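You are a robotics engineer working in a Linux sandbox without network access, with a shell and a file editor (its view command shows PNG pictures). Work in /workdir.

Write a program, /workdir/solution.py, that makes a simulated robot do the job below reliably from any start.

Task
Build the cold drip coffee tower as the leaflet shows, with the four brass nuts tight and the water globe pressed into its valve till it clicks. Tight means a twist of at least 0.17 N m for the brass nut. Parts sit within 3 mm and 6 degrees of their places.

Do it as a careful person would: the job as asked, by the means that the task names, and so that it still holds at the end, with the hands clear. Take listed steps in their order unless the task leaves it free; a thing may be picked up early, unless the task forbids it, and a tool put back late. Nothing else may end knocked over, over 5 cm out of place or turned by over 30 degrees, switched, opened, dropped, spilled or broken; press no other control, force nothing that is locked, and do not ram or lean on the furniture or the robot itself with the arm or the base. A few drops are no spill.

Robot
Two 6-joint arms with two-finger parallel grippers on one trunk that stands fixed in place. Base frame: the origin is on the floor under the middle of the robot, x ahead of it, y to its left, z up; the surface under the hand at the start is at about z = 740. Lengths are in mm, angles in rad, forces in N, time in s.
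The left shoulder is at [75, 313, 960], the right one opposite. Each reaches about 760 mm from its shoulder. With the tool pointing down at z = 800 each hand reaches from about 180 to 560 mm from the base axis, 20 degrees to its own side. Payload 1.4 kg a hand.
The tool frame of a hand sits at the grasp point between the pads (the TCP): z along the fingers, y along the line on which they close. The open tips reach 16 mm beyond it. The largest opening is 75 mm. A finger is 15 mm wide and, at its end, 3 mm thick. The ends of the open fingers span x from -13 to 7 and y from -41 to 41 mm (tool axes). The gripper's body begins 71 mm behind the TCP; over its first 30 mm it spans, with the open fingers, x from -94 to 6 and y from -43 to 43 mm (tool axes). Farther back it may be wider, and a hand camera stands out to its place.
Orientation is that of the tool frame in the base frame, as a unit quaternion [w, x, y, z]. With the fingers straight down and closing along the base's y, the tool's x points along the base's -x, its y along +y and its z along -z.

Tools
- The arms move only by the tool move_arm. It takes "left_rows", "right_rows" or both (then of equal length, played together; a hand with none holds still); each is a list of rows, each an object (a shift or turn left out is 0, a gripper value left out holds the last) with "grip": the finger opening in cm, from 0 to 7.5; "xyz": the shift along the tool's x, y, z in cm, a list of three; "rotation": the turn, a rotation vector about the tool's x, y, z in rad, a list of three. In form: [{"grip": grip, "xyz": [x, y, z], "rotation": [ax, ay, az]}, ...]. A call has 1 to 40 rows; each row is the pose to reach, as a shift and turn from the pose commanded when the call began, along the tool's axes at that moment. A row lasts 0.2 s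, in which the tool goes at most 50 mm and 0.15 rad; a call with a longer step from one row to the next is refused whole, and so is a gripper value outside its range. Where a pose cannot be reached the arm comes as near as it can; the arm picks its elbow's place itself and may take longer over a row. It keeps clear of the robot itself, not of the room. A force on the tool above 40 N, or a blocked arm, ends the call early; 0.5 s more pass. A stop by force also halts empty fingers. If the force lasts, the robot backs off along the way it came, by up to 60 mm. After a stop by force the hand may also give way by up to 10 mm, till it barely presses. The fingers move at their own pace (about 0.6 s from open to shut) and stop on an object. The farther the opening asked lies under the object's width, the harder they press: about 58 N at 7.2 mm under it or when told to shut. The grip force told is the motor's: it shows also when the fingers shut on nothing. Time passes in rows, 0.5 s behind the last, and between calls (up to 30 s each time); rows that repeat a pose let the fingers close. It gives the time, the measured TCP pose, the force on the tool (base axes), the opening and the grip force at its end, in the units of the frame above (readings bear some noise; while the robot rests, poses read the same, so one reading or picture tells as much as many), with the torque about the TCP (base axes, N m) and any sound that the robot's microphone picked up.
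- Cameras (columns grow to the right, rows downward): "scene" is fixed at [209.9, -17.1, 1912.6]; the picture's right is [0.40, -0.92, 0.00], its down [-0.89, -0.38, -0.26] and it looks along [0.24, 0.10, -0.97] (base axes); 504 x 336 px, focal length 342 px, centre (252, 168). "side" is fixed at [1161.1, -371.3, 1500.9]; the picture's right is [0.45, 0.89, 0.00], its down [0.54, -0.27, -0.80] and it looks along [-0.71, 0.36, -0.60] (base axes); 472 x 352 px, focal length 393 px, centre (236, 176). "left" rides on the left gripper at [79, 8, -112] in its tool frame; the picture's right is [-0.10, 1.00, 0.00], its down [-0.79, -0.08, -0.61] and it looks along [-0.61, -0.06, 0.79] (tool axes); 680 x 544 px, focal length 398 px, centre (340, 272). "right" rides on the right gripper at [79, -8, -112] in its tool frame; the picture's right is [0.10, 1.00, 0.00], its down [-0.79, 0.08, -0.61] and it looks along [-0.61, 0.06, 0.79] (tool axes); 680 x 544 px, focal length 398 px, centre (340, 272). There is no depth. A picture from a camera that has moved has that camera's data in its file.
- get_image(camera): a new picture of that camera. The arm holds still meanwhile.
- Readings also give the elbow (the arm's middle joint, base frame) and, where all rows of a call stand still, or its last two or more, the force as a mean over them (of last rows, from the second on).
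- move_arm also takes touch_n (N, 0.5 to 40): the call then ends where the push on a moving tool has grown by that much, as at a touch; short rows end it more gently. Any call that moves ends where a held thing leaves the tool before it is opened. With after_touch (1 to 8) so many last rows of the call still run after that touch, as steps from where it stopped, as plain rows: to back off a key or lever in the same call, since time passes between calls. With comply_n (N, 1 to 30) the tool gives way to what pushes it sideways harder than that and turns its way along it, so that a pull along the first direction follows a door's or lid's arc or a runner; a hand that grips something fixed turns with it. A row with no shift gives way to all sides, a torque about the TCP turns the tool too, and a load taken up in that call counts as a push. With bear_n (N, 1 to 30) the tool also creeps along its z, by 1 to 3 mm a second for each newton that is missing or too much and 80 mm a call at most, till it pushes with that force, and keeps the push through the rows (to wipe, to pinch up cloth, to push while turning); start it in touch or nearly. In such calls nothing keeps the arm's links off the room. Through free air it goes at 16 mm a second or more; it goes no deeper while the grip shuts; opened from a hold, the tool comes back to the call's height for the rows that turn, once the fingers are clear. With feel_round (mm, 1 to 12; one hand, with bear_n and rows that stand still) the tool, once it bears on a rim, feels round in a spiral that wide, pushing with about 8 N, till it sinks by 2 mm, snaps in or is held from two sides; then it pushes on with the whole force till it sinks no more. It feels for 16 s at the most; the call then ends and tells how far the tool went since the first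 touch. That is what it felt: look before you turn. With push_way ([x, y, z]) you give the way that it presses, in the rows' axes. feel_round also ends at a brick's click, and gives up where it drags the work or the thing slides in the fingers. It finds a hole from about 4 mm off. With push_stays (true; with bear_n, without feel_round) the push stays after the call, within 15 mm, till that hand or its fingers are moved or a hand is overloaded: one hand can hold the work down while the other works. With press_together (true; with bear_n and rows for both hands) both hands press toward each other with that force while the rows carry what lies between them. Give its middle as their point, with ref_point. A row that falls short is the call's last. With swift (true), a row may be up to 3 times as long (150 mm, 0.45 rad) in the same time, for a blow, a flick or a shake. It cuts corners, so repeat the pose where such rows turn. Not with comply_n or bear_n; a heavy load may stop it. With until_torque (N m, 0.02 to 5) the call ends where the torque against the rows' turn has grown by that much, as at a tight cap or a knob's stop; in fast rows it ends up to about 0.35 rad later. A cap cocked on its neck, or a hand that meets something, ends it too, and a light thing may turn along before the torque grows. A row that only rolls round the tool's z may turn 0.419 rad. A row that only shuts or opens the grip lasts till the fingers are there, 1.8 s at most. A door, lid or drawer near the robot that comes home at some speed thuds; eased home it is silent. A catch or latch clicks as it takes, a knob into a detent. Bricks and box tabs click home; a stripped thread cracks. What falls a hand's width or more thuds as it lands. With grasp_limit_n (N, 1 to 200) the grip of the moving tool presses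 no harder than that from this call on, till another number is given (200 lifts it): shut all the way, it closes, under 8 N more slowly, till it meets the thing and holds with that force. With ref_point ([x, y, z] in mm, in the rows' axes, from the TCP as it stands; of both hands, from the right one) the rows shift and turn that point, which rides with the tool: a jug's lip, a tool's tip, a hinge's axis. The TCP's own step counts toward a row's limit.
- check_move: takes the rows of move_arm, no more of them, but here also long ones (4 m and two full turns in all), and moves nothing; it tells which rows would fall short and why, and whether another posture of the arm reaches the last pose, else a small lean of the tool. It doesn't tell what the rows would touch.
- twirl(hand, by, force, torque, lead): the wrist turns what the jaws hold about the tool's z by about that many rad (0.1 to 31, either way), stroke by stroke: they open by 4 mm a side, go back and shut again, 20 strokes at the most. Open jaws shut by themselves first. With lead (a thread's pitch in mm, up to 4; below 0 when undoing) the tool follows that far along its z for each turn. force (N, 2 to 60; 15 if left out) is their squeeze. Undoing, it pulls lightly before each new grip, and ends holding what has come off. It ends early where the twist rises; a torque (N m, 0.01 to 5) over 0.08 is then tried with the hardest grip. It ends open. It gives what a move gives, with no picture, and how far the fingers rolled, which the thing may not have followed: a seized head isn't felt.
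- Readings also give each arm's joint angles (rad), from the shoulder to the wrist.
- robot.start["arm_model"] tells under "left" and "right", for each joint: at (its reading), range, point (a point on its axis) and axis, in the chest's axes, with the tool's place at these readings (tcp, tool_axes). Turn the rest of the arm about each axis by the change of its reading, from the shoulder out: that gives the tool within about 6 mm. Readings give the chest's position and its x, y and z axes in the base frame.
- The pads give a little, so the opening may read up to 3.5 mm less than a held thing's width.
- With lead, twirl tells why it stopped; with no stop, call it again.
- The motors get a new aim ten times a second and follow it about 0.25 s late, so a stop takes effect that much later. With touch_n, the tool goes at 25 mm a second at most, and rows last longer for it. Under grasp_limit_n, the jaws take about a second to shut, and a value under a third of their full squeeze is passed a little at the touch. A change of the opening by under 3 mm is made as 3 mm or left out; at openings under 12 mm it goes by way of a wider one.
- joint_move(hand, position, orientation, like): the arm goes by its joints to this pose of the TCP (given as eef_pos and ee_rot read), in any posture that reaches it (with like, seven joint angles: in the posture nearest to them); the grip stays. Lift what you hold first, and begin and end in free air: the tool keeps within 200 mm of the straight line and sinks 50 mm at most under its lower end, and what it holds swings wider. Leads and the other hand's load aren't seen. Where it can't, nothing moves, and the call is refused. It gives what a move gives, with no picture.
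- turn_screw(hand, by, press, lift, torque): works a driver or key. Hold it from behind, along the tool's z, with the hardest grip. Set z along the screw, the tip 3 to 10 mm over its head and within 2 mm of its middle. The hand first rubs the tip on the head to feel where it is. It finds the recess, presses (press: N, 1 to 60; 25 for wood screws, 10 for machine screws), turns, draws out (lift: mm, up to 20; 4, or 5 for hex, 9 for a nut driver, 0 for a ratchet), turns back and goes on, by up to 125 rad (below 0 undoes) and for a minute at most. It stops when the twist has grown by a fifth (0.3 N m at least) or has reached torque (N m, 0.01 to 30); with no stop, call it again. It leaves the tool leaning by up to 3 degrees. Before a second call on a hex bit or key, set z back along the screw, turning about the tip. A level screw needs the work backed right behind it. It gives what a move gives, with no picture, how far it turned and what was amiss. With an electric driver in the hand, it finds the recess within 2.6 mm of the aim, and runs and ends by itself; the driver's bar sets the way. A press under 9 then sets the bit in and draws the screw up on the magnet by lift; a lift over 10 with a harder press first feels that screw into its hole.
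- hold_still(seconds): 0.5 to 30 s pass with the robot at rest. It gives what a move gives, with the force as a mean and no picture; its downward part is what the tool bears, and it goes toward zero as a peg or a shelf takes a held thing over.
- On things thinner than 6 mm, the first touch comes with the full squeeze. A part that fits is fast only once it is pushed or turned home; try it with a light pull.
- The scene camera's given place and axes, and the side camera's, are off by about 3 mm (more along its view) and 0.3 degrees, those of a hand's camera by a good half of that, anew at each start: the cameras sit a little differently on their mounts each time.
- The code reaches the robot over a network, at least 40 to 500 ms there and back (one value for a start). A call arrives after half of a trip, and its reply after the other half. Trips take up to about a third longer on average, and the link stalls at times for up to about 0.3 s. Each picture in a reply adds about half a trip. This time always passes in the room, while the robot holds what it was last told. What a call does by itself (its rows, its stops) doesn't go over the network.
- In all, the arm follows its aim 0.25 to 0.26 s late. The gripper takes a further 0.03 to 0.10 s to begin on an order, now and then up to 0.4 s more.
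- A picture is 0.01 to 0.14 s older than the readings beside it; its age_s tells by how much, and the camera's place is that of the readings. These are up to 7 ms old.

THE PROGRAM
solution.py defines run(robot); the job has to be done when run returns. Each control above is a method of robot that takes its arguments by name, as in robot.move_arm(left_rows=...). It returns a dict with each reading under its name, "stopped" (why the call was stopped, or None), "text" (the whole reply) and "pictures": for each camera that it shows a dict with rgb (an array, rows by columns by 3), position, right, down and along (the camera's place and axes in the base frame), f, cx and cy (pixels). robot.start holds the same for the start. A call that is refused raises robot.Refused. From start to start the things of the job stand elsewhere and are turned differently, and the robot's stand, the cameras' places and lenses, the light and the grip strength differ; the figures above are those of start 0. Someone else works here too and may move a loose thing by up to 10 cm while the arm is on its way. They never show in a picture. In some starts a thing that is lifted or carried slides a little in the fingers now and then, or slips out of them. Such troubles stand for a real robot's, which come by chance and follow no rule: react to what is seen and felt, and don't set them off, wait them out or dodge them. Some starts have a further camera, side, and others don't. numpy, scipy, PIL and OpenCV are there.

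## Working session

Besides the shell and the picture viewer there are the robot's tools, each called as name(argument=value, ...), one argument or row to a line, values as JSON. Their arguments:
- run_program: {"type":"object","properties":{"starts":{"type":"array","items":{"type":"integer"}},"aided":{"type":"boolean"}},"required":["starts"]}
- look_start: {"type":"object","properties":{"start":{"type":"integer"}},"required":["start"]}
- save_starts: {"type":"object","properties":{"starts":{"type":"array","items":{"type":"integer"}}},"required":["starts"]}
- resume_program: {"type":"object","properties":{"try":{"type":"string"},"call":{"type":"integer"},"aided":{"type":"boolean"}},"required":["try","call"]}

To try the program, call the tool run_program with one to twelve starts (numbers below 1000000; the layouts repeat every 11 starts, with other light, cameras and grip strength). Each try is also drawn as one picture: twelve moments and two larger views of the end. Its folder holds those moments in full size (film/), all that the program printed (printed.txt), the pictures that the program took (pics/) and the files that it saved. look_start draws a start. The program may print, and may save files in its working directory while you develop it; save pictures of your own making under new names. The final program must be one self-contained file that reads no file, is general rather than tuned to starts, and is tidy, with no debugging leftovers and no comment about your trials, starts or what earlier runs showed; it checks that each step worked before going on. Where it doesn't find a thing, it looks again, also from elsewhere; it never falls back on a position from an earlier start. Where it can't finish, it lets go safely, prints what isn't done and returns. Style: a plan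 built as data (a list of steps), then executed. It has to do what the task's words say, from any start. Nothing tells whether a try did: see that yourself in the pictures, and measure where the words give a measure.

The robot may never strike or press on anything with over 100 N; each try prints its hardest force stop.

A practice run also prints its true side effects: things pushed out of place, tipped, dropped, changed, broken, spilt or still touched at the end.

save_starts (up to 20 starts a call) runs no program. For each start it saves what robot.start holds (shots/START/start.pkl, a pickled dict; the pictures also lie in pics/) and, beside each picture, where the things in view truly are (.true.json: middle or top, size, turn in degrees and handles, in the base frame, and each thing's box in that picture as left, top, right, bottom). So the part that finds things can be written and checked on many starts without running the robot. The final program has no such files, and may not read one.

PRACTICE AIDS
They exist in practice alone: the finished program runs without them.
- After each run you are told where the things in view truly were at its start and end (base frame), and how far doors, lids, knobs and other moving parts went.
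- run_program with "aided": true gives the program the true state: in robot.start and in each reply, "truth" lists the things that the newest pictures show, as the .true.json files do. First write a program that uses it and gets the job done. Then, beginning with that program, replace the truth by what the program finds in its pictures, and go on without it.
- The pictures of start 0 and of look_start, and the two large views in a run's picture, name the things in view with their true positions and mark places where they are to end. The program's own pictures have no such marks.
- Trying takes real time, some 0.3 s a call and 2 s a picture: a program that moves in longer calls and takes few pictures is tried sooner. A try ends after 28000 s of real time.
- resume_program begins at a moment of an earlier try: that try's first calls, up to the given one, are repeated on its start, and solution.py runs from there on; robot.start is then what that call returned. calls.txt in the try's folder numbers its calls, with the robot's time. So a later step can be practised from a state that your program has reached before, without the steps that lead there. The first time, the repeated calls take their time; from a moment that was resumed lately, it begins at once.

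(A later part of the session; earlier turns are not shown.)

```bash
cd /workdir && cat src/d_view.py src/e_world.py
```

```text
# ---------------------------------------------------------------------------------- pictures

class View:
    """One picture. Poses called X give a shape in the frame of the camera that took it."""

    def __init__(self, picture):
        self.rgb, self.f = picture["rgb"], picture["f"]
        self.centre = np.array([picture["cx"], picture["cy"]]) - 0.5
        self.size = np.array(self.rgb.shape[1::-1])
        self.image = cv2.GaussianBlur(16 * np.sqrt(self.rgb.astype(np.float32) + 8), (0, 0), 0.7)
        gx, gy = cv2.Sobel(self.image, -1, 1, 0) / 8, cv2.Sobel(self.image, -1, 0, 1) / 8
        xx, yy, xy = (gx * gx).sum(2), (gy * gy).sum(2), (gx * gy).sum(2)
        self.grain = np.dstack([xx - yy, 2 * xy]) / (xx + yy + 9)[..., None]
        self._blurred, self._tone = {}, None

    def project(self, points):
        return points[..., :2] / np.maximum(points[..., 2:], 1) * self.f + self.centre

    def inside(self, pixels, border=3):
        return ((pixels > border) & (pixels < self.size - 1 - border)).all(-1)

    def visible(self, shape, X, screens=()):
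        """The shape's edge samples that are in sight. Screens are solids with their poses."""
        eye = inv(X)[:3, 3]
        edges = shape.edges
        first, second = (np.sum((edges[:, :3] - eye) * edges[:, k:k + 3], 1) < 1e-9 for k in (6, 9))
        edges = edges[(first ^ second) | ((edges[:, 12] > 0) & (first | second))]
        points = apply(X, edges[:, :3])
        keep = (points[:, 2] > 20) & self.inside(self.project(points))
        edges, points = edges[keep], points[keep]
        for solid, Y in [(solid, X) for solid in shape.solids if solid.opaque] + list(screens):
            rays, middle = unit(points), apply(Y, solid.middle)
            near = middle @ middle - (rays @ middle) ** 2 < solid.radius ** 2
            if near.any():
                back = inv(Y)
                near[near] = solid.hides(back[:3, 3], apply(back, points[near]))
                edges, points = edges[~near], points[~near]
        return edges

    def trace(self, edges, X):
        """The pixels of edge samples and the directions across them."""
        points = apply(X, edges[:, :3])
        pixels = self.project(points)
        along = self.project(points + 0.1 * edges[:, 3:6] @ X[:3, :3].T) - pixels
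        return pixels, unit(along[:, ::-1] * (1, -1))

    def slopes(self, points, directions, X):
        """How far the shape's points move along these picture directions with a shift and turn of X."""
        P = apply(X, points)
        G = (np.c_[directions, -np.sum(directions * P[:, :2], 1) / P[:, 2]] * self.f / P[:, 2:]) @ X[:3, :3]
        return np.c_[G, np.cross(points, G)]

    def scan(self, pixels, across, reach, blur):
        """How well the edges suit the picture at every shift within reach."""
        if (reach, blur) not in self._blurred:
            grain = cv2.GaussianBlur(self.grain, (0, 0), blur) * blur ** 0.5
            self._blurred[reach, blur] = [np.pad(grain[..., k], reach) for k in (0, 1)]
        straight, slant = self._blurred[reach, blur]
        total = np.zeros((2 * reach + 1, 2 * reach + 1), np.float32)
        for (u, v), (a, b) in zip(np.round(pixels).astype(int), across.astype(np.float32)):
            window = np.s_[v:v + 2 * reach + 1, u:u + 2 * reach + 1]
            total += straight[window] * (a * a - b * b) + slant[window] * (2 * a * b)
        return total / len(pixels)

    def colours(self, pixels, image=None):
        pixels = np.atleast_2d(pixels).astype(np.float32)
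        grid = pixels if pixels.ndim == 3 else pixels[None]
        out = cv2.remap(self.image if image is None else image, grid[..., 0], grid[..., 1], cv2.INTER_LINEAR,
                        borderMode=cv2.BORDER_REPLICATE)
        return out if pixels.ndim == 3 else out[0]

    def match(self, pixels, across, reach):
        """For each sample, the way to the likeliest edge across it, and that edge's strength (0 to 1)."""
        steps = np.arange(-reach - 1, reach + 1.1, 0.5)
        line = pixels[:, None] + across[:, None] * steps[:, None]
        along = (across[:, ::-1] * (1, -1))[:, None]
        profile = sum(self.colours(line + k * along) for k in (-1.2, 0, 1.2)) / 3
        slope = np.linalg.norm(profile[:, 2:] - profile[:, :-2], axis=2)
        before, here, after, steps = slope[:, :-2], slope[:, 1:-1], slope[:, 2:], steps[2:-2]
        merit = np.where((here >= before) & (here > after), here / (here + 6), 0) * np.exp(-0.8 * (steps / reach) ** 2)
        best = np.arange(len(pixels)), merit.argmax(1)
        before, here, after = before[best], here[best], after[best]
        way = steps[best[1]] + 0.25 * (before - after) / np.minimum(before - 2 * here + after, -1e-6)
        found = merit[best] > 0
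        return np.where(found, way, 0), np.where(found, here ** 2 / (here ** 2 + 9), 0)

    def refine(self, shape, X, expected, spread, screens, reaches):
        """Fits X to the edges, held back by the covariance of the expected pose."""
        prior = np.linalg.inv(spread)
        for reach in reaches:
            edges = self.visible(shape, X, screens)
            if len(edges) < MIN_SAMPLES:
                return None
            pixels, across = self.trace(edges, X)
            way, strength = self.match(pixels, across, reach)
            found = pixels + across * way[:, None]
            for _ in range(4):
                miss = np.sum((found - self.project(apply(X, edges[:, :3]))) * across, 1)
                J = self.slopes(edges[:, :3], across, X)
                weight = strength / (1 + (miss / (0.35 * reach)) ** 2) ** 2
                info, pull = J.T @ (J * weight[:, None]), J.T @ (weight * miss)
                step = np.linalg.solve(info + prior, pull - prior @ log(inv(expected) @ X))
                X = X @ exp(step)
        offset = log(inv(expected) @ X)
        return Fit(X, float(np.mean(strength * np.exp(-miss ** 2))), edges[:, :3], info,
                   pull + info @ (offset - step), float(offset @ prior @ offset))

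    def search(self, shape, expected, spread, screens):
        """The best fit of a shape around its expected pose, as far out as the covariance allows."""
        edges = self.visible(shape, expected, screens)
        seen = edges if len(edges) >= MIN_SAMPLES else shape.edges
        middle, root = seen[:, :3].mean(0), np.linalg.cholesky(spread)
        if apply(expected, middle)[2] < 20:
            return None
        G = self.slopes(np.array([middle, middle]), np.eye(2), expected)
        across = self.trace(seen, expected)[1]
        warp = np.sqrt(np.mean(np.sum(((self.slopes(seen[:, :3], across, expected) - across @ G) @ root) ** 2, 1)))
        shift = G @ spread @ G.T + 0.25 * np.eye(2)
        drift = np.sqrt(np.linalg.eigvalsh(shift)[1])
        reach, blur = int(np.clip(3.5 * drift + 2, 5, 30)), 1.0 if warp < 1.5 else 2.0
        grid = np.stack(np.meshgrid(*[np.arange(-reach, reach + 1)] * 2), -1)
        gain = spread @ G.T @ np.linalg.inv(shift)
        rng, starts = np.random.default_rng(0), []
        for k in range(int(np.clip(2 * warp ** 2 + (drift / 5) ** 2, 1, 160))):
            x = root @ rng.normal(size=6) * min(k, 1)
            X = expected @ exp(x)
            sample = self.visible(shape, X, screens)
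            if len(sample) < max(MIN_SAMPLES, 0.4 * len(edges)):
                continue
            shifts = grid + G @ x
            merit = self.scan(*self.trace(sample[::len(sample) // 200 + 1], X), reach, blur)
            merit = merit - 0.004 * np.sum(shifts @ np.linalg.inv(shift) * shifts, -1)
            way = grid[np.unravel_index(merit.argmax(), merit.shape)]
            slope = self.slopes(np.array([middle, middle]), np.eye(2), X)
            starts.append((merit.max(), X @ exp(gain @ np.linalg.solve(slope @ gain, way))))
        starts = [X for _, X in sorted(starts, key=lambda start: -start[0])[:4]]
        fits = [self.refine(shape, X, expected, spread, screens, (6, 4, 3, 2, 2) if warp > 1 else (3, 2, 2))
                for X in starts]
        return max(filter(None, fits), key=lambda fit: fit.score - 0.004 * fit.surprise, default=None)

    def colour_map(self, colour, camera, xs, ys, z):
        """How much the picture looks like a colour at a level grid of points in the room."""
        back = inv(camera)
        if self._tone is None:
            tone = np.log(self.rgb.astype(np.float32) + 4)
            tone = np.dstack([tone.mean(2), tone[..., 0] - tone[..., 1], tone[..., 2] - tone[..., 1]])
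            table = apply(back, box(np.arange(330, 800, 10), np.arange(-550, 550, 10), (TABLE,)))
            table = self.colours(self.project(table[(table[:, 2] > 20) & self.inside(self.project(table))]), tone)
            self._tone = tone - np.median(table[table[:, 1] <= np.percentile(table[:, 1], 40)], 0)
        mean, sigma = COLOURS[colour]
        likeness = 1 / (1 + (np.sum(((self._tone - mean) / sigma) ** 2, 2) / 7) ** 2)
        grid = apply(back, np.stack(np.meshgrid(xs, ys, z, indexing="ij"), -1)[:, :, 0])
        pixels = self.project(grid)
        return self.colours(pixels, likeness.astype(np.float32)) * (self.inside(pixels) & (grid[..., 2] > 20))

    def table_edge(self, camera):
        """The x of the table's near edge."""
        xs = np.arange(150, 550, 2.0)
        green = self.colour_map("table", camera, xs, np.arange(-200, 200, 5.0), TABLE).mean(1)
        return xs[np.argmin(np.cumsum(green - 0.35))]

    def sweep(self, shape, camera, middle, reach, cell=2.5):
        """Poses on the table, within reach of the middle, at which a shape's colours show: the best first."""
        rim = int(max(np.linalg.norm(points[:, :2], axis=1).max() for _, points in shape.paints) / cell) + 2
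        xs, ys = (m + cell * np.arange(-int(r / cell) - rim, int(r / cell) + rim + 1) for m, r in zip(middle, reach))
        layers = [self.colour_map(colour, camera, xs, ys, TABLE + points[0, 2]) for colour, points in shape.paints]
        n, m = len(xs) - 2 * rim, len(ys) - 2 * rim
        best, turns = np.zeros((n, m)), np.zeros((n, m))
        for yaw in np.arange(0, shape.period + 1e-3, np.pi / 36):
            merit = 1.0
            for layer, (_, points) in zip(layers, shape.paints):
                cells = np.round((points @ rz(yaw).T)[:, :2] / cell).astype(int) + rim
                merit = merit * sum(layer[i:i + n, j:j + m] for i, j in cells) / len(cells)
            turns[merit > best] = yaw
            best = np.maximum(best, merit)
        peaks = np.argwhere((best == cv2.dilate(best, np.ones((11, 11)))) & (best > 0.3 ** len(layers)))
        return sorted(((best[i, j] ** (1 / len(layers)), at(xs[i + rim], ys[j + rim], TABLE, turns[i, j])) for i, j in peaks),
                      key=lambda found: -found[0])


MIN_SAMPLES = 14


class Fit:
    """A shape found in a picture: its pose, the share of its edges that matched, and what that tells."""

    def __init__(self, X, score, points, info, pull, surprise):
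        self.X, self.score, self.points, self.info, self.pull, self.surprise = X, score, points, info, pull, surprise


# -------------------------------------------------------------------- what is where: the filter

class Belief:
    """An error-state Kalman filter over everything whose pose is uncertain."""

    def __init__(self):
        self.P, self.members = np.zeros((0, 0)), []

    def enrol(self, member, sigma):
        n = len(self.P)
        self.P = np.pad(self.P, (0, len(sigma)))
        self.members.append(member)
        span = slice(n, n + len(sigma))
        self.loosen(span, np.diag(sigma))
        return span

    def forget(self, span):
        self.P[span, :] = self.P[:, span] = 0

    def loosen(self, span, root):
        self.P[span, span] += root @ root.T

    def update(self, H, info, pull, floor):
        """Takes in a measurement of H x given in information form; floor is its least covariance."""
        spread = H @ self.P @ H.T + floor
        gain = self.P @ H.T @ np.linalg.inv(np.eye(len(H)) + info @ spread)
        change = gain @ pull
        self.P = self.P - gain @ info @ H @ self.P
        self.P = (self.P + self.P.T) / 2
        for member in self.members:
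            member.correct(change[member.span])


class Body:
    """A rigid thing, posed in the frame of what carries it (None: the room)."""

    def __init__(self, belief, name, shape, carrier, T, sigma):
        self.belief, self.name, self.shape, self.carrier, self.T = belief, name, shape, carrier, T
        self.span = belief.enrol(self, sigma)

    def pose(self):
        return self.carrier.pose() @ self.T if self.carrier else self.T

    def jacobian(self):
        H = self.carrier.jacobian() if self.carrier else np.zeros((6, len(self.belief.P)))
        H[:, self.span] += adjoint(self.pose())
        return H

    def correct(self, change):
        self.T = self.T @ exp(change)

    def put(self, carrier, T, sigma, frame=np.eye(4)):
        """Hands the body to a carrier. Sigma is meant in a frame that is given in the body's own."""
        self.carrier, self.T = carrier, T
        self.belief.forget(self.span)
        self.loosen(sigma, frame)

    def loosen(self, sigma, frame=np.eye(4)):
        self.belief.loosen(self.span, adjoint(frame) * sigma)

    def turn_about(self, W):
        """Takes another pose in the room that looks the same."""
        change, P = inv(self.pose()) @ W, self.belief.P
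        self.T, A = self.T @ change, adjoint(inv(change))
        P[self.span, :] = A @ P[self.span, :]
        P[:, self.span] = P[:, self.span] @ A.T

    def missed(self):
        """Puts the body's place in doubt, and returns the trouble to raise."""
        self.doubted = True
        return Trouble(f"the {self.name} is not where it should be")

    def rides_on(self, other):
        return self is other or (isinstance(self.carrier, Body) and self.carrier.rides_on(other)) or self.carrier is other


class ArmModel:
    """Where an arm truly is for its readings: joint offsets, play, sag, and the seat of its shoulder."""

    OFFSET = np.array([0.015, 0.015, 0.02, 0.06, 0.04, 0.025])
    PLAY = np.array([0.0015, 0.0015, 0.002, 0.003, 0.003, 0.004])
    SAG = np.array([0.0, 0.006, 0.008, 0.012, 0.012, 0.0])
    SEAT = np.array([14.0, 10.0, 8.0, 0.006, 0.006, 0.001])

    def __init__(self, belief, side):
        self.belief, self.side, self.errors = belief, side, np.zeros(24)
        self.span = belief.enrol(self, np.r_[self.OFFSET, self.PLAY, self.SAG, self.SEAT])
        self.q = None

    def correct(self, change):
        self.errors += change

    def moved_to(self, q):
        """New readings; what was learnt about the play fades with the way that the joints have gone."""
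        if self.q is not None:
            keep = np.exp(-np.abs(q - self.q) / 0.25 - np.linalg.norm(q - self.q) / 0.8)
            play, P = slice(self.span.start + 6, self.span.start + 12), self.belief.P
            self.errors[6:12] *= keep
            P[play, :] *= keep[:, None]
            P[:, play] *= keep
            self.belief.loosen(play, np.diag(self.PLAY * np.sqrt(1 - keep ** 2)))
        self.q = q

    def levers(self, q):
        """The lever of the hand's weight about each joint, in units of 300 mm."""
        F = frames(self.side, q)
        hand, (x, y, _) = apply(F[6], -0.5 * HAND), axes(self.side, F).T
        dx, dy, _ = np.array([hand - T[:3, 3] for T in F[:6]]).T
        return (y * dx - x * dy) / 300

    def joint_errors(self, q):
        return self.errors[:6] + self.errors[6:12] + self.errors[12:18] * self.levers(q)

    def seat(self):
        T = pose(np.eye(3), shoulder(self.side))
        return T @ exp(self.errors[18:]) @ inv(T)

    def frames(self, q=None):
        q = self.q if q is None else q
        seat = self.seat()
        return [seat @ T for T in frames(self.side, q + self.joint_errors(q))]

    def pose(self, q=None):
        return self.frames(q)[-1]

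    def jacobian(self):
        S = adjoint(self.seat()) @ screws(self.side, self.q + self.joint_errors(self.q))
        H = np.zeros((6, len(self.belief.P)))
        H[:, self.span] = np.c_[S, S, S * self.levers(self.q), adjoint(self.seat() @ pose(np.eye(3), shoulder(self.side)))]
        return H

    def solve(self, T):
        """The readings at which the tool is truly at T, and the room that is left there."""
        q, room = inverse(self.side, inv(self.seat()) @ T)
        reading = q - self.joint_errors(q)
        return reading, min(room, inverse(self.side, forward(self.side, reading))[1])


def report(*what):
    pass


def note(*what):
    pass


def observe(view, camera, body, screens, surprise):
    """Looks for a body in a view and, if it is found, lets the filter learn from it."""
    belief, W = body.belief, body.pose()
    expected = inv(camera.pose()) @ W
    H = adjoint(inv(W)) @ (body.jacobian() - camera.jacobian())
    floor = np.diag(np.square([0.12, 0.12, 0.12, 0.001, 0.001, 0.001]))
    fit = view.search(body.shape, expected, H @ belief.P @ H.T + floor, screens)
    report(view, camera, body, fit, screens)
    if fit is None or fit.score < body.kind.least or fit.surprise > surprise:
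        return None
    middle = fit.points.mean(0)
    ray, size = middle - inv(fit.X)[:3, 3], np.sqrt(np.linalg.eigvalsh(np.cov(fit.points.T))[1])
    depth = np.r_[ray * np.linalg.norm(ray) / view.f * 0.15 / size, 0, 0, 0]
    share = min(1.0, 60 / len(fit.points))
    belief.update(H, fit.info * share, fit.pull * share, floor + np.outer(depth, depth))
    return fit
```

```bash
cd /workdir && cat src/f_arm.py src/g_room.py
```

```text
# ---------------------------------------------------------------------------------- the arms

def clearances(points, obstacles):
    """For each row of points, a lower bound of its distance from the obstacles, up to 60 mm."""
    size = min(points.shape[1], 24)
    groups = points[:, np.minimum(np.arange(-(-points.shape[1] // size) * size), points.shape[1] - 1)].reshape(-1, size, 3)
    middles = groups.mean(1)
    spans = np.linalg.norm(groups - middles[:, None], axis=2).max(1)
    balls = np.array([np.r_[apply(T, solid.middle), solid.radius] for solid, T in obstacles]).reshape(-1, 4)
    near = cdist(balls[:, :3], middles) < balls[:, 3:] + spans + 60
    least = np.full(len(groups), 60.0)
    for k in np.flatnonzero(near.any(1)):
        solid, back, which = obstacles[k][0], inv(obstacles[k][1]), np.flatnonzero(near[k])
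        which = which[solid.distance(apply(back, middles[which])) < spans[which] + least[which]]
        least[which] = np.minimum(least[which], solid.distance(apply(back, groups[which])).min(1))
    return least.reshape(len(points), -1).min(1)


def solids(pieces):
    return [(solid, T) for shape, T in pieces for solid in shape.solids]


def between(A, B, share):
    return pose(A[:3, :3] @ exp(share * log(inv(A) @ B))[:3, :3], A[:3, 3] + share * (B[:3, 3] - A[:3, 3]))


class Arm:
    """Moves one arm. Poses are true ones; joint vectors are readings, which lie off the command under load."""

    FRICTION = np.array([4.4, 12.0, 9.0, 8.0, 6.8, 6.8]) / 1000
    STIFFNESS = np.array([80.0, 80, 80, 10, 10, 10]) * 1000
    LEVER = np.array([450.0, 450, 400, 300, 220, 150])
    MARGIN = 28.0

    def __init__(self, world, side):
        self.world, self.side, self.model = world, side, ArmModel(world.belief, side)
        self.camera = Body(world.belief, side, None, self.model, mount(side), [1.2] * 3 + [0.003] * 3)
        self.fingers, self.palm, self.wrist = {s: finger_shape(s) for s in (1, -1)}, palm_shape(side), wrist_shape()
        self.links = link_shape((0, 0, 0), (0, 0, UPPER_ARM)), link_shape((-30, 0, 0), FOREARM)
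        self.held, self.command, self.in_step, self.parked, self.bias = None, None, False, False, np.zeros(6)

    def read(self, reply):
        q = np.delete(reply[self.side + "_joint angles"], 2)
        tcp, S = forward(self.side, q)[:3, 3], screws(self.side, q)
        J = S[:3] + np.cross(S[3:].T, tcp).T
        self.model.moved_to(q + J.T @ np.linalg.solve(J @ J.T + 1e5 * np.eye(3), reply[self.side + "_eef_pos"] - tcp))
        self.opening, self.force = reply[self.side + "_gripper_width"], np.array(reply[self.side + "_ft_force"])
        self.torque = np.array(reply[self.side + "_torque"])

    @property
    def q(self):
        return self.model.q

    def pose(self):
        return self.model.pose()

    def pieces(self, q=None, opening=None):
        """The shapes of the arm, from the shoulder out, with their poses."""
        F, half = self.model.frames(q), (self.opening if opening is None else opening) / 2
        return [(self.links[0], F[1]), (self.links[1], F[2]), (self.wrist, F[3]), (self.palm, F[6])] + \
               [(finger, F[6] @ at(0, s * half, 0)) for s, finger in self.fingers.items()]

    def clearance(self, qs, obstacles, opening=None, load=None, which=np.s_[1:]):
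        """How far pieces of the arm and its load (a shape and its pose in the tool frame) stay from the obstacles."""
        rows = []
        for q in qs:
            pieces = self.pieces(q, opening)
            pieces = pieces[which] + ([(load[0], pieces[3][1] @ load[1])] if load else [])
            rows.append(np.vstack([apply(T, shape.skin()) for shape, T in pieces]))
        return clearances(np.array(rows), obstacles)

    def length(self, steps):
        """About how far the hand goes with these changes of the joints."""
        return np.linalg.norm(steps * self.LEVER, axis=-1)

    def detours(self, ends, spread, rng):
        """Random postures over and beside the way between two, the nearest first."""
        tools = [forward(self.side, q) for q in ends]
        far, wide = max(T[0, 3] for T in tools) + 30, max(480, *(abs(T[1, 3]) for T in tools)) + 1
        poses = [shifted(T, spread * (rng.uniform(0, 240) * UP - rng.uniform(0, 160) * unit(T[:3, 2] * (1, 1, 0))))
                 for T in tools * 8]
        for share in np.clip(rng.uniform(-0.3, 1.3, 50), 0, 1):
            T = forward(self.side, ends[0] + (ends[1] - ends[0]) * share)
            T = shifted(T, spread * rng.uniform((-200, -130, -30), (40, 130, 240)))
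            poses.append(T @ exp(spread * np.r_[0, 0, 0, 0, rng.uniform(-0.5, 0.3), 0]))
        solutions = [inverse(self.side, T) for T in poses if 200 < T[0, 3] < far and abs(T[1, 3]) < wide]
        return sorted((q for q, room in solutions if room > 0.06), key=lambda q: self.length(q - ends).sum())

    def route(self, goal, rounds):
        """Waypoints from here to the goal that keep clear of everything; None if none are found."""
        obstacles, load = self.world.obstacles(self), self.held and (self.held.shape, self.held.T)
        ends = np.array([self.q, goal])
        slack = self.clearance(ends, obstacles, load=load) - 3

        def clear(a, b):
            qs = np.linspace(a, b, int(self.length(b - a) / 18) + 4)
            away = self.length(qs[:, None] - ends)
            needed = np.minimum((slack + 0.1 * np.maximum(away - 100, 0.3 * away)).min(1), self.MARGIN)
            return all((self.clearance(qs[k::4], obstacles, load=load) >= needed[k::4]).all() for k in (2, 0, 1, 3))

        def shortened(way):
            skip = next((k for k in range(len(way) - 1, 1, -1) if clear(way[0], way[k])), 1)
            return way if len(way) < 3 else way[:1] + shortened(way[skip:])

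        if clear(*ends):
            return list(ends)
        trees, rng = ([[ends[0]]], [[ends[1]]]), np.random.default_rng(0)
        for spread in (0.4, 0.7, 1, 1, 1.3, 1.6)[:rounds]:
            for q in self.detours(ends, spread, rng):
                if self.clearance([q], obstacles, load=load)[0] > self.MARGIN:
                    nearest = [sorted(tree, key=lambda way: self.length(way[-1] - q))[:2] for tree in trees]
                    ways = [next((way + [q] for way in near if clear(way[-1], q)), None) for near in nearest]
                    if all(ways):
                        return shortened(ways[0] + ways[1][-2::-1])
                    for tree, way in zip(trees, ways):
                        tree += [way] if way else []
        return None

    def send(self, commands, grip=None, **options):
        """Plays joint commands as rows, one for each (more where a step is too long), with one opening or one each."""
        steps, last, pace = [], self.command, 3 if options.get("swift") else 1
        for q, opening in zip(commands, np.broadcast_to(grip, len(commands))):
            step = log(inv(forward(self.side, last)) @ forward(self.side, q))
            n = int(max(np.linalg.norm(step[:3]) / 44, np.linalg.norm(step[3:]) / 0.135) / pace) + 1
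            steps += [(k, opening) for k in np.linspace(last, q, n + 1)[1:]]
            last = q
        for first in range(0, len(steps), 40):
            back, rows = inv(forward(self.side, self.command)), []
            for self.command, opening in steps[first:first + 40]:
                x = log(back @ forward(self.side, self.command))
                rows.append({"xyz": (x[:3] / 10).tolist(), "rotation": x[3:].tolist()})
                if opening is not None:
                    rows[-1]["grip"] = float(np.clip(opening, 0, 75)) / 10
            reply = self.world.call("move_arm", **{self.side + "_rows": rows}, **options)
            if reply["stopped"] or "out of reach" in reply["text"]:
                note("STOP", self.side, reply["stopped"], self.opening, self.force, reply.get("heard"))
                self.command, self.in_step = self.q, False
                break
        if self.held and self.opening < self.held.kind.width - 6:
            body, self.held = self.held, None
            body.put(None, at(*body.pose()[:2, 3], TABLE), ON_TABLE)
            body.doubted = True
            raise Trouble(f"the {body.name} slipped from the fingers")
        return reply

    def synchronise(self):
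        """After a stop the robot's own command is unknown; this sets it to where the arm stands."""
        if not self.in_step:
            self.command, T = self.q, forward(self.side, self.q)
            with contextlib.suppress(self.world.robot.Refused):
                self.world.call("joint_move", hand=self.side, position=T[:3, 3].tolist(), like=np.insert(self.q, 2, 0).tolist(),
                                orientation=np.roll(Rotation.from_matrix(T[:3, :3]).as_quat(), 1).tolist())
            self.in_step = True

    def holding(self, q, push=(0, 0, 0), twist=0.0):
        """The command that holds the joints at q, with the load, while the load or the fingertips push and twist."""
        point, weight = (self.held.T[:3, 3], self.held.kind.weight) if self.held else (TIPS, 0)
        return q + self.bias + self.give(q, point, weight * UP + push, twist)

    def give(self, q, point, force, twist=0.0):
        """How far the joints lag when a point of the tool exerts a force and a twist about the vertical."""
        true = q + self.model.joint_errors(q)
        moment = np.cross(apply(forward(self.side, true), point), force) + twist * UP
        return screws(self.side, true).T @ np.r_[force, moment] / self.STIFFNESS

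    def leading(self, start, qs, push=(0, 0, 0), twist=0.0):
        """Commands that lead the joints through these readings, going beyond them by what the friction takes."""
        trail, commands = start, []
        for q in qs:
            trail = np.clip(trail, q - 0.002, q + 0.002)
            commands.append(self.holding(q, push, twist) + self.FRICTION * (q - trail) / 0.002)
        return commands + commands[-1:]

    def follow(self, qs, push=(0, 0, 0), **options):
        start = self.q
        reply = self.send(self.leading(start, qs, push), **options)
        if not np.any(push) and not reply["stopped"]:
            self.bias += 0.2 * np.clip(qs[-1] - self.q, -0.01, 0.01) * (np.abs(qs[-1] - start) > 0.02)
        return reply

    def shake(self, T, push=(0, 0, 0), twist=0.0):
        """Rocks the joints, less and less, so that their friction lets them come to rest at a pose."""
        command, rock = self.holding(self.reach(T), push, twist), self.FRICTION * (1, 1, -1, -1, -1, 1)
        self.send([command] + [command + rock * size * (-1) ** k for k, size in enumerate(np.linspace(2.1, 1, 8))] + [command])

    def settle(self, T, point, within=0.7):
        """Brings a point of the tool to its place in free air as exactly as the joints allow."""
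        for _ in range(3):
            self.shake(T)
            miss = apply(self.pose(), point) - apply(T, point)
            if np.linalg.norm(miss * (1, 1, 0.4)) < within:
                return
            self.bias += 0.6 * np.clip(self.reach(T) - self.q, -0.02, 0.02)

    def reach(self, T):
        q, room = self.model.solve(T)
        if room < 0.02:
            raise Trouble(f"a place is beyond the {self.side} arm")
        return q

    def travel(self, T, **options):
        """Goes to a pose through free air; the other arm makes way if it has to."""
        goal, other, way = self.reach(T), self.world.other(self), None
        if not other.parked and self.clearance([goal], solids(other.pieces()))[0] > 50:
            way = self.route(goal, 2)
        if way is None:
            other.park()
        self.ride(way or self.route(goal, 6), **options)

    def park(self):
        """Goes to the side, out of the other arm's way and out of the scene camera's view."""
        if not self.parked:
            s = SIDE[self.side]
            self.ride(self.route(self.reach(hand_pose((215, -s * 500, 1020), -s * 0.9, 0.35)), 6))
            self.parked = True

    def ride(self, way, **options):
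        if way is None:
            raise Trouble(f"no clear way for the {self.side} arm")
        self.synchronise()
        self.parked, qs = False, []
        for a, b in zip(way, way[1:]):
            n = int(self.length(b - a) / 45) + 3
            qs += [a + (b - a) * (1 - np.cos(np.pi * k / n)) / 2 for k in range(1, n + 1)]
        if self.follow(qs, **options)["stopped"]:
            raise Trouble(f"the {self.side} arm was stopped on its way")

    def line(self, *poses, step=12.0, **options):
        """Moves the tool along straight lines, by so many mm a row."""
        qs, A = [], self.pose()
        for B in poses:
            x = log(inv(A) @ B)
            n = int(max(np.linalg.norm(x[:3]), 150 * np.linalg.norm(x[3:])) / step) + 1
            qs += [self.reach(between(A, B, k / n)) for k in range(1, n + 1)]
            A = B
        return self.follow(qs, **options)

    def rise(self, height, **options):
        self.synchronise()
        return self.line(shifted(self.pose(), height * UP), **options)

    def grip(self, opening):
        """Moves the fingers while the joints are at ease."""
        self.synchronise()
        return self.send([self.holding(self.q)] * 3, grip=opening)


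# ---------------------------------------------------------------------------------- the room

# Spreads of a shift and a turn.
ON_TABLE = np.array([9, 9, 0.15, 0.001, 0.001, 0.06])
NUDGED = np.array([0.7, 0.7, 0, 0, 0, 0.005])
SEATED = np.array([0.5, 0.5, 0.4, 0.004, 0.004, 0.01])
ASKEW = np.array([3, 3, 5, 0.05, 0.05, 0.05])
IN_RACK = np.array([0.5, 0.5, 0.2, 0.006, 0.006, 0.02])
IN_HAND = np.array([0.8, 0.4, 0.8, 0.008, 0.02, 0.008])
SLID = np.array([3, 0.3, 3, 0.01, 0.07, 0.01])


class World:
    """The robot, its cameras and the things on the table."""

    def __init__(self, robot):
        self.robot, self.belief, self.bodies, self.mishaps = robot, Belief(), [], 0
        self.arms = {side: Arm(self, side) for side in SIDE}
        self.cameras = {side: arm.camera for side, arm in self.arms.items()}
        self.views = {name: View(picture) for name, picture in robot.start["pictures"].items()}
        for name, picture in robot.start["pictures"].items():
            if name not in SIDE:
                turn = Rotation.from_matrix(np.array([picture["right"], picture["down"], picture["along"]]).T)
                self.cameras[name] = Body(self.belief, name, None, None, pose(turn.as_matrix(), picture["position"]),
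                                          [3, 3, 5] + [0.005] * 3)
        self.table = Solid(box((-200, 1500), (-1200, 1200), (TABLE - 300, TABLE)))
        self.furniture = [self.table, Solid(box((-100, 115), (-420, 420), (TABLE, 1010)))]
        for arm in self.arms.values():
            arm.read(robot.start)

    def call(self, name, **arguments):
        reply = getattr(self.robot, name)(**arguments)
        for arm in self.arms.values() if "left_eef_pos" in reply else ():
            arm.read(reply)
        return reply

    def add(self, name, carrier, T, sigma):
        body = Body(self.belief, name, KINDS[name].shape, carrier, T, sigma)
        body.kind, body.fitted, body.doubted, body.tried = KINDS[name], False, False, []
        self.bodies.append(body)
        return body

    def all(self, name):
        return [body for body in self.bodies if body.name == name]

    def other(self, arm):
        return next(other for other in self.arms.values() if other is not arm)

    def park(self):
        for arm in sorted(self.arms.values(), key=lambda arm: -arm.pose()[2, 3]):
            arm.park()

    def obstacles(self, arm=None, but=()):
        """Solids with their poses; with an arm, those that it could hit, the other arm among them."""
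        pieces = [(body.shape, body.pose()) for body in self.bodies if body not in but and not (arm and body is arm.held)]
        pieces += self.other(arm).pieces() if arm else []
        return [(solid, np.eye(4)) for solid in self.furniture if solid not in but] + solids(pieces)

    def screens(self, camera, body, arms=None):
        """What may hide a body from a camera at this pose; arms, if given, are their pieces."""
        pieces = [(other.shape, other.pose()) for other in self.bodies if other is not body]
        pieces += arms or [piece for arm in self.arms.values() for piece in arm.pieces()]
        back = inv(camera)
        target = apply(back @ body.pose(), body.shape.skin())
        middle = (target.min(0) + target.max(0)) / 2
        size = np.linalg.norm(target - middle, axis=1).max() + 40
        screens = [(solid, back @ T) for solid, T in solids(pieces) if solid.opaque]
        points = np.array([apply(T, solid.middle) for solid, T in screens])
        shares = np.clip(points @ middle / (middle @ middle), 0, 1)
        apart = np.linalg.norm(points - np.outer(shares, middle), axis=1) - shares * size
        return [screen for screen, gap in zip(screens, apart) if gap < screen[0].radius]

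    def in_sight(self, name, body, camera=None, arms=None):
        """The edge samples of a body that a camera should see."""
        camera = self.cameras[name].pose() if camera is None else camera
        return self.views[name].visible(body.shape, inv(camera) @ body.pose(), self.screens(camera, body, arms))

    def picture(self, name):
        self.views[name] = View(self.call("get_image", camera=name)["pictures"][name])

    def observe(self, name, body):
        """Looks for a body in a camera's last picture; for a held one, also where it may have slid to."""
        camera = self.cameras[name]
        screens = self.screens(camera.pose(), body)
        held, before = isinstance(body.carrier, ArmModel), self.belief.P.copy()
        found = observe(self.views[name], camera, body, screens, 20 if held else 40)
        if held and not found:
            body.loosen(SLID, inv(body.T))
            found = observe(self.views[name], camera, body, screens, 40)
            note("SLID?", name, body.name, bool(found))
        self.belief.P = self.belief.P if found else before
        return found

    def look(self, name, *wanted):
        """Takes a picture, gets its bearings from the large things in it, and returns the wanted ones that it found."""
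        self.picture(name)
        marks = [body for body in self.bodies if body.kind.landmark and body not in wanted]
        marks = sorted(((len(self.in_sight(name, body)), body) for body in marks), key=lambda mark: -mark[0])
        for count, body in marks[:5]:
            if count > 60:
                self.observe(name, body)
        return [body for body in wanted if self.observe(name, body)]
```

```bash
cd /workdir && cat src/h_find.py src/i_hand.py
```

```text
# ---------------------------------------------------------------------------- finding things

LOOSE = ["base", "pillar rack", "glass rack", "shelf", "shelf", "carafe", "lid", "filter", "nut", "nut", "nut", "nut"]
RACKS = {"pillar rack": [(name, (x, y, 19)) for name, y in (("dark pillar", -25), ("pale pillar", 25)) for x in SLOTS],
         "glass rack": [("cup", (-85, 0, 40)), ("valve", (-5, 0, 40)), ("globe", (80, 0, 40))]}


def apart(A, B):
    return np.linalg.norm(A[:3, 3] - B[:3, 3])


def worth(world, arm, q, bodies, point, radius):
    """How well a hand's camera sees these bodies around a point, with the joints at q."""
    camera, arms = arm.model.pose(q) @ arm.camera.T, world.other(arm).pieces() + arm.pieces(q)
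    seen = [np.sum(np.linalg.norm(apply(body.pose(), world.in_sight(arm.side, body, camera, arms)[:, :3]) - point, axis=1) < radius)
            for body in bodies]
    return np.prod(np.add(seen, 1.0) ** (1 / max(len(seen), 1))) / max(np.linalg.norm(camera[:3, 3] - point), 200)


def face(world, arm, bodies, point=None, radius=200, avoid=(), anew=False):
    """Brings a hand's camera to where it sees these bodies well. Returns whether there is such a place."""
    point = apply(bodies[0].pose(), bodies[0].shape.skin().mean(0)) if point is None else point
    obstacles, lens = world.obstacles(arm) + list(avoid), world.views[arm.side]
    radial = np.arctan2(*(point - shoulder(arm.side))[1::-1])
    rng, choices = np.random.default_rng(world.mishaps), []
    for k in range(1200):
        T = hand_pose((0, 0, 0), radial + rng.uniform(-0.9, 0.9), rng.uniform(0, 1.3))
        ray = unit(np.r_[(rng.uniform((140, 70), (540, 200)) - lens.centre) / lens.f, 1])
        T = shifted(T, point - apply(T @ arm.camera.T, ray * rng.uniform(220, 400)))
        q, room = arm.model.solve(T)
        if room > 0.15 and T[0, 3] > 200 and arm.length(q - arm.q) > 120 * anew and arm.clearance([q], obstacles)[0] > 52:
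            choices.append((worth(world, arm, q, bodies, point, radius) / (1 + np.linalg.norm(q - arm.q) / 6), k, T))
            if len(choices) == 25:
                break
    stay = not anew and arm.clearance([arm.q], obstacles)[0] > 35
    if choices and not (stay and worth(world, arm, arm.q, bodies, point, radius) > 0.8 * max(choices)[0]):
        arm.travel(max(choices)[2])
    return bool(choices)


def nearest_arm(world, point):
    """The nearer arm of those that are free."""
    return min(world.arms.values(), key=lambda arm: (arm.held is not None, np.linalg.norm(point - shoulder(arm.side))))


def lookouts(world, near):
    """Takes pictures of the table, from above and then with the hands around a place, and yields each camera's name."""
    world.park()
    for name in sorted(set(world.cameras) - set(SIDE)):
        world.picture(name)
        yield name
    for spot in sorted(box((380, 580), (-420, -140, 140, 420), (TABLE,)), key=lambda spot: np.linalg.norm(spot - near)):
        arm = nearest_arm(world, spot)
        if face(world, arm, [], spot, anew=True):
            world.look(arm.side)
            yield arm.side


def candidates(world, camera, name, but=()):
    """Places of a kind of thing in a camera's last picture that no known thing takes up."""
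    taken = world.obstacles(but=[*but, *world.furniture])
    found = world.views[camera].sweep(KINDS[name].shape, world.cameras[camera].pose(), (570, 0), (310, 580))
    return [T for merit, T in found[:12] if merit > 0.6 and clearances(apply(T, [[(0, 0, 5)]]), taken)[0] > 5]


def guesses(world, body):
    """Where a missed thing may be, the likeliest first: each a carrier, a pose on it, and that pose's spread."""
    last, riders = body.pose(), [other for other in world.bodies if other.rides_on(body)]
    unmoved = [(body.carrier, body.T, ASKEW if body.carrier else ON_TABLE)]
    for camera in lookouts(world, last[:3, 3]):
        places = candidates(world, camera, body.name, riders) if body.shape.paints else []
        places = [(None, at(*T[:3, 3], yaw_of(last) + wrap(yaw_of(inv(last) @ T), body.shape.period or 1e-6)), ON_TABLE)
                  for T in sorted(places, key=lambda T: apart(T, last))[:2]]
        yield from unmoved + places if body.carrier else places + unmoved
        unmoved = []


def refind(world, body):
    """Finds a missed thing again and makes sure of it from close by."""
    last = body.carrier, body.T
    for guess in guesses(world, body):
        body.put(*guess)
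        note("guess", body.name, body.pose()[:3, 3])
        for anew in (False, True):
            arm = nearest_arm(world, body.pose()[:3, 3])
            if face(world, arm, [body], anew=anew) and world.look(arm.side, body):
                body.doubted, body.fitted = False, body.fitted and body.carrier is last[0]
                return
    body.put(*last, ASKEW)
    raise Trouble(f"the {body.name} is nowhere to be seen")


def take_stock(world):
    """Follows up the things that are missed, or that the scene camera shows to have been moved on the table."""
    for arm in world.arms.values():
        if arm.held:
            arm.grip(0)
    world.park()
    world.picture("scene")
    for body in world.bodies:
        if body.carrier is None and not any(other.carrier is body for other in world.bodies) and body.name not in RACKS:
            away = min((apart(T, body.pose()) for T in candidates(world, "scene", body.name, [body])), default=0)
            body.doubted |= 18 < away < 130
        elif body.carrier is None and any(other.doubted and other.rides_on(body) for other in world.bodies):
            body.loosen(ON_TABLE)
            world.observe("scene", body)
    for body in world.bodies:
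        if body.doubted:
            refind(world, body)


def survey(world):
    """Finds everything on the table."""
    unknown = Solid(box((280, 1000), (-600, 600), (TABLE, TABLE + 175)))
    world.furniture[2:] = [unknown]
    missing = list((Counter(LOOSE) - Counter(body.name for body in world.bodies)).elements())
    for camera in lookouts(world, SITE):
        for name in list(missing):
            for T in candidates(world, camera, name)[:1]:
                body = world.add(name, None, T, ON_TABLE)
                for part, spot in RACKS.get(name, ()):
                    world.add(part, body, at(*spot), IN_RACK)
                world.observe(camera, body)
                missing.remove(name)
        if not missing:
            break
    else:
        raise Trouble(f"a {missing[0]} is nowhere to be seen")
    world.edge = world.views["scene"].table_edge(world.cameras["scene"].pose())
    behind = max(apply(shelf.pose(), shelf.shape.skin())[:, 0].max() for shelf in world.all("shelf")) + 15
    leaflet = np.vstack([box((behind, 1100), (80, 600), (TABLE,)), box((behind + 90, 1100), (80, 600), (1050,))])
    world.furniture[2:] = [Solid(leaflet)]


def calibrate(world):
    """Lets each hand learn its errors from a few views."""
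    for side, names in (("left", ("base", "pillar rack", "shelf")), ("right", ("base", "glass rack", "lid"))):
        arm = world.arms[side]
        for name in names:
            face(world, arm, world.all(name)[:1])
            world.look(side, *[body for body in world.bodies if not body.kind.landmark and len(world.in_sight(side, body)) > 30])
        arm.park()
    take_stock(world)


# ------------------------------------------------------------------- picking up and putting down

def turns(shape):
    """The turns about its axis that leave a shape as it was."""
    return [at(0, 0, 0, a) for a in np.arange(0, 2 * np.pi - 1e-3, shape.period or np.pi / 12)]


def headroom(body, grip):
    """How far the hand must rise from a grip for its fingers to be above the part."""
    return body.shape.skin()[:, 2].max() - grip[2, 3] + 20


def strain(arm, T, lift, opening, obstacles, bound=np.inf):
    """How hard it is for a hand to come straight down to a pose; infinite where it can't, or beyond the bound."""
    qs, rooms = zip(*(arm.model.solve(shifted(T, height * UP)) for height in (4, lift / 2, lift)))
    cost = 0.08 / max(min(rooms), 1e-3) + 0.4 * (qs[0][4] - np.pi / 2) ** 2 + 0.15 * qs[0][5] ** 2
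    if min(rooms) < 0.07 or cost > bound:
        return np.inf
    fingers = arm.clearance(qs[:2], obstacles, opening, which=np.s_[4:]).min()
    rest = arm.clearance(qs, obstacles, which=np.s_[1:4]).min()
    return cost + max(3 / fingers - 0.6, 0) + max(8 / rest - 0.3, 0) if fingers > 2 and rest > 5 else np.inf


def easiest(arm, poses, lift, opening, obstacles, pressing=False):
    """The least strain among these tool poses, and which of them has it. For pressing, the wrist should give little."""
    best, solutions = (np.inf, 0), [inverse(arm.side, T) for T in poses]
    for k in sorted(range(len(poses)), key=lambda k: -solutions[k][1]):
        q, room = solutions[k]
        if room > 0:
            give = np.abs(arm.give(q, TIPS, 120 * UP)).max() if pressing else 0
            best = min(best, (give + strain(arm, poses[k], lift, opening, obstacles, best[0] - give), k))
    return best


def choose_grip(world, body, seat, arms):
    """The cost, arm and tool pose (in the part's frame) that best suit both where a part is and its seat."""
    kind, obstacles, choices = body.kind, world.obstacles(but=[body]), []
    opening, symmetries = kind.width + 2 * kind.play, turns(body.shape)
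    for arm, (point, tip, heading), tilt in itertools.product(arms, kind.grips, np.radians(kind.tilts)):
        grip = hand_pose(point, heading, tilt) @ at(*-tip)
        grips, lift = [turn @ grip for turn in symmetries], max(headroom(body, grip), kind.entry + 14)
        cost = 0.3 * tilt + 0.4 * sum(side == arm.side and np.allclose(G[2], grip[2]) for side, G in body.tried)
        cost += easiest(arm, [seat @ G for G in grips], lift, opening, obstacles, kind.snaps)[0]
        if cost < min(choices, default=[np.inf])[0]:
            more, k = easiest(arm, [body.pose() @ G for G in grips], lift, opening, obstacles)
            choices.append((cost + more, len(choices), arm, grips[k]))
    cost, _, arm, grip = min(choices, default=(np.inf, 0, None, None))
    return cost, arm, grip


def pick(world, arm, body, grip):
    kind = body.kind
    lift = max(headroom(body, grip), kind.entry + 14)
    body.tried.append((arm.side, grip))
    arm.travel(shifted(body.pose() @ grip, lift * UP), grip=kind.width + 2 * kind.play)
    body.loosen(NUDGED)
    if not world.look(arm.side, body):
        raise body.missed()
    arm.line(shifted(body.pose() @ grip, 18 * UP), step=7)
    world.look(arm.side, body)
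    arm.line(body.pose() @ grip, step=4)
    miss = log(inv(body.pose() @ grip) @ arm.pose())
    note("pick miss", miss[:3], np.degrees(miss[3:]))
    if np.linalg.norm(miss[:3]) > 1.2:
        arm.settle(body.pose() @ grip, TIPS, 1.0)
    arm.grip(0)
    miss = log(inv(body.pose() @ grip) @ arm.pose())
    note("closed", arm.opening, miss[:3], np.degrees(miss[3:]))
    if not -5 < arm.opening - kind.width < 3:
        arm.grip(kind.width + 2 * kind.play)
        arm.rise(lift)
        raise body.missed()
    grip, body.home = grip @ exp(miss * (1, 0, 1, 0, 1, 0)), (body.carrier, body.T)
    body.put(arm.model, inv(grip), IN_HAND, grip)
    arm.held = body
    arm.rise(kind.entry + 14, step=4)
    note("lifted", arm.opening, arm.force)


def watch(world, arm, support, seat):
    """Looks at the held part and at its support with both hands' cameras. Returns how far the part is off its seat."""
    body, other = arm.held, world.other(arm)
    seen = world.look(other.side, support, body) if support else []
    seen += world.look(arm.side, *filter(None, (support, body)))
    if body not in seen:
        raise Trouble(f"the {body.name} can't be made out in the hand")
    return log(inv(placed(support, seat)) @ body.pose())


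def placed(support, seat):
    return support.pose() @ seat if support else seat


def orient(world, arm, seat):
    """Chooses the easiest of the like ways in which the held part fits a seat. Returns whether there is any."""
    body, kind, symmetries = arm.held, arm.held.kind, turns(arm.held.shape)
    lift = max(headroom(body, inv(body.T)), kind.entry + 14)
    cost, k = easiest(arm, [seat @ turn @ inv(body.T) for turn in symmetries], lift, kind.width + 2 * kind.play,
                      world.obstacles(but=[body]), kind.snaps)
    body.turn_about(body.pose() @ inv(symmetries[k]))
    return cost < np.inf


def align(world, arm, support, seat):
    """Holds a part just above its seat. Returns a function that gives the tool's pose for a height over the seat."""
    body, other = arm.held, world.other(arm)
    kind, foot = body.kind, body.shape.skin()[:, 2].min() * UP

    def goal(height=0.0):
        return shifted(placed(support, seat) @ inv(body.T), height * UP)

    arm.travel(goal(kind.entry + 14))
    body.loosen(0.4 * IN_HAND, inv(body.T))
    seen = world.look(arm.side, *filter(None, (support, body)))
    if support:
        point = apply(support.pose() @ seat, foot + kind.entry * UP)
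        radius = max(55, kind.width * 2) + cdist([point], apply(support.pose(), support.shape.skin())).min()
        face(world, other, [body, support], point, radius, solids(arm.pieces(arm.reach(goal()))))
        if support not in seen + world.look(other.side, support, body):
            raise support.missed()
    arm.line(goal(kind.entry + 5), step=4)
    arm.settle(goal(kind.entry + 5), apply(body.T, foot))
    if support:
        miss = watch(world, arm, support, seat)
        note("aligned", miss[:3], np.degrees(miss[3:]))
        if np.hypot(*(miss[:2] + np.cross(miss[3:], foot)[:2])) > 1.0:
            arm.settle(goal(kind.entry + 5), apply(body.T, foot))
    return goal


def lower(arm, goal):
    """Lowers the held part into its seat, rocking it where it sticks. Returns how far it stays above."""
    kind = arm.held.kind

    def gap():
        miss = log(inv(goal() @ arm.held.T) @ arm.held.pose())
        note("gap", miss[:3], np.degrees(miss[3:]), arm.force)
        return miss[2]

    arm.line(goal(), step=2.5)
    for force in kind.push * np.array([0.5, 1, 1, 1.5, 1.5]):
        before = gap()
        arm.shake(goal(max(before - 2, 0)), -force * UP)
        if gap() < 1.2 or (force >= kind.push and gap() > before - 0.4):
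            break
    least = gap()
    arm.send([arm.holding(arm.q)] * 2)
    return min(least, gap())


def press(arm):
    """Pushes the held part straight down and eases off again, harder each time. Returns whether it clicked."""
    q, start = arm.q, arm.pose()
    for force in range(16, 45, 4):
        ramp = np.linspace(arm.holding(q), arm.holding(q, -force * UP), force // 4 + 2)
        reply = arm.send([*ramp, ramp[-1], ramp[-1], *ramp[::-1]])
        note("press", force, arm.force, arm.torque, (arm.pose() - start)[:3, 3], np.degrees(log(inv(start) @ arm.pose())[3:]), arm.opening, reply.get("heard"), arm.give(q, TIPS, -force * UP))
        if reply["stopped"]:
            arm.synchronise()
            arm.follow([q])
        if any(sound in reply.get("heard", "") for sound in ("snap", "click")):
            return True
    return False


def release(arm, support, seat):
    body = arm.held
    lift = headroom(body, inv(body.T))
    body.put(support, seat, SEATED if support else ON_TABLE / 4)
    arm.held = None
    arm.grip(body.kind.width + 2 * body.kind.play)
    arm.rise(lift, step=6)


def seated(body, support, seat):
    miss = log(inv(seat) @ body.T)
    return body.carrier is support and np.linalg.norm(miss[:3]) < 3 and np.linalg.norm(miss[3:]) < 0.09


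def place(world, arm, support, seat):
    """Sets the held part into its seat, lets go, and looks whether it is there."""
    body, kind = arm.held, arm.held.kind
    if not orient(world, arm, placed(support, seat)):
        put_back(world, arm)
        raise Trouble(f"the {body.name} can't be set in as it is held")
    goal, slack = align(world, arm, support, seat), min(3, 0.65 * kind.entry)
    stuck = lower(arm, goal) > slack
    if stuck and support:
        body.loosen(SLID / 2, inv(body.T))
        stuck = watch(world, arm, support, seat)[2] > slack
    if stuck and support or kind.snaps and not press(arm):
        arm.rise(kind.entry + 8, step=4)
        raise Trouble(f"the {body.name} does not go home")
    release(arm, support, seat)
    body.fitted = kind.snaps
    body.loosen(2.5 * SEATED * (1, 1, 2 if support else 0, 1, 1, 1))
    if not world.look(arm.side, body) + (world.look(world.other(arm).side, body) if support else []):
        raise body.missed()
    miss = log(inv(seat) @ body.T)
    note("placed", body.name, miss[:3], np.degrees(miss[3:]))


def put_back(world, arm):
    """Returns the held part to where it was taken from."""
    carrier, T = arm.held.home
    note("put back")
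    orient(world, arm, placed(carrier, T))
    lower(arm, align(world, arm, carrier, T))
    release(arm, carrier, T)


def fetch(world, bodies, seat):
    """Picks up the one of these parts that is easiest to bring to a seat. Returns the arm that holds it."""
    bodies = sorted(bodies, key=lambda body: apart(body.pose(), seat))[:2]
    (cost, arm, grip), body = min(((choose_grip(world, body, seat, world.arms.values()), body) for body in bodies),
                                  key=lambda choice: choice[0][0])
    if cost == np.inf:
        raise Trouble(f"no grip takes the {body.name} to its place")
    note("fit", body.name, arm.side, cost, np.degrees(np.arccos(-grip[2, 2])))
    pick(world, arm, body, grip)
    return arm


def fit(world, name, support, seat):
    """Brings a part into its seat on the support, going on from wherever a mishap has left it."""
    loose = [body for body in world.all(name) if not body.fitted]
    body = next((body for body in world.all(name) if body.carrier is support and apart(body.T, seat) < 40), None)
    if not (body and (body.fitted or seated(body, support, seat) and not body.kind.snaps)):
        arm = next((arm for arm in world.arms.values() if arm.held), None)
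        arm = arm or fetch(world, [body] if body else loose, support.pose() @ seat)
        body = arm.held
        place(world, arm, support, seat)
        if not (body.fitted or seated(body, support, seat)):
            raise Trouble(f"the {name} sits askew")
    body.fitted = True
    return body
```

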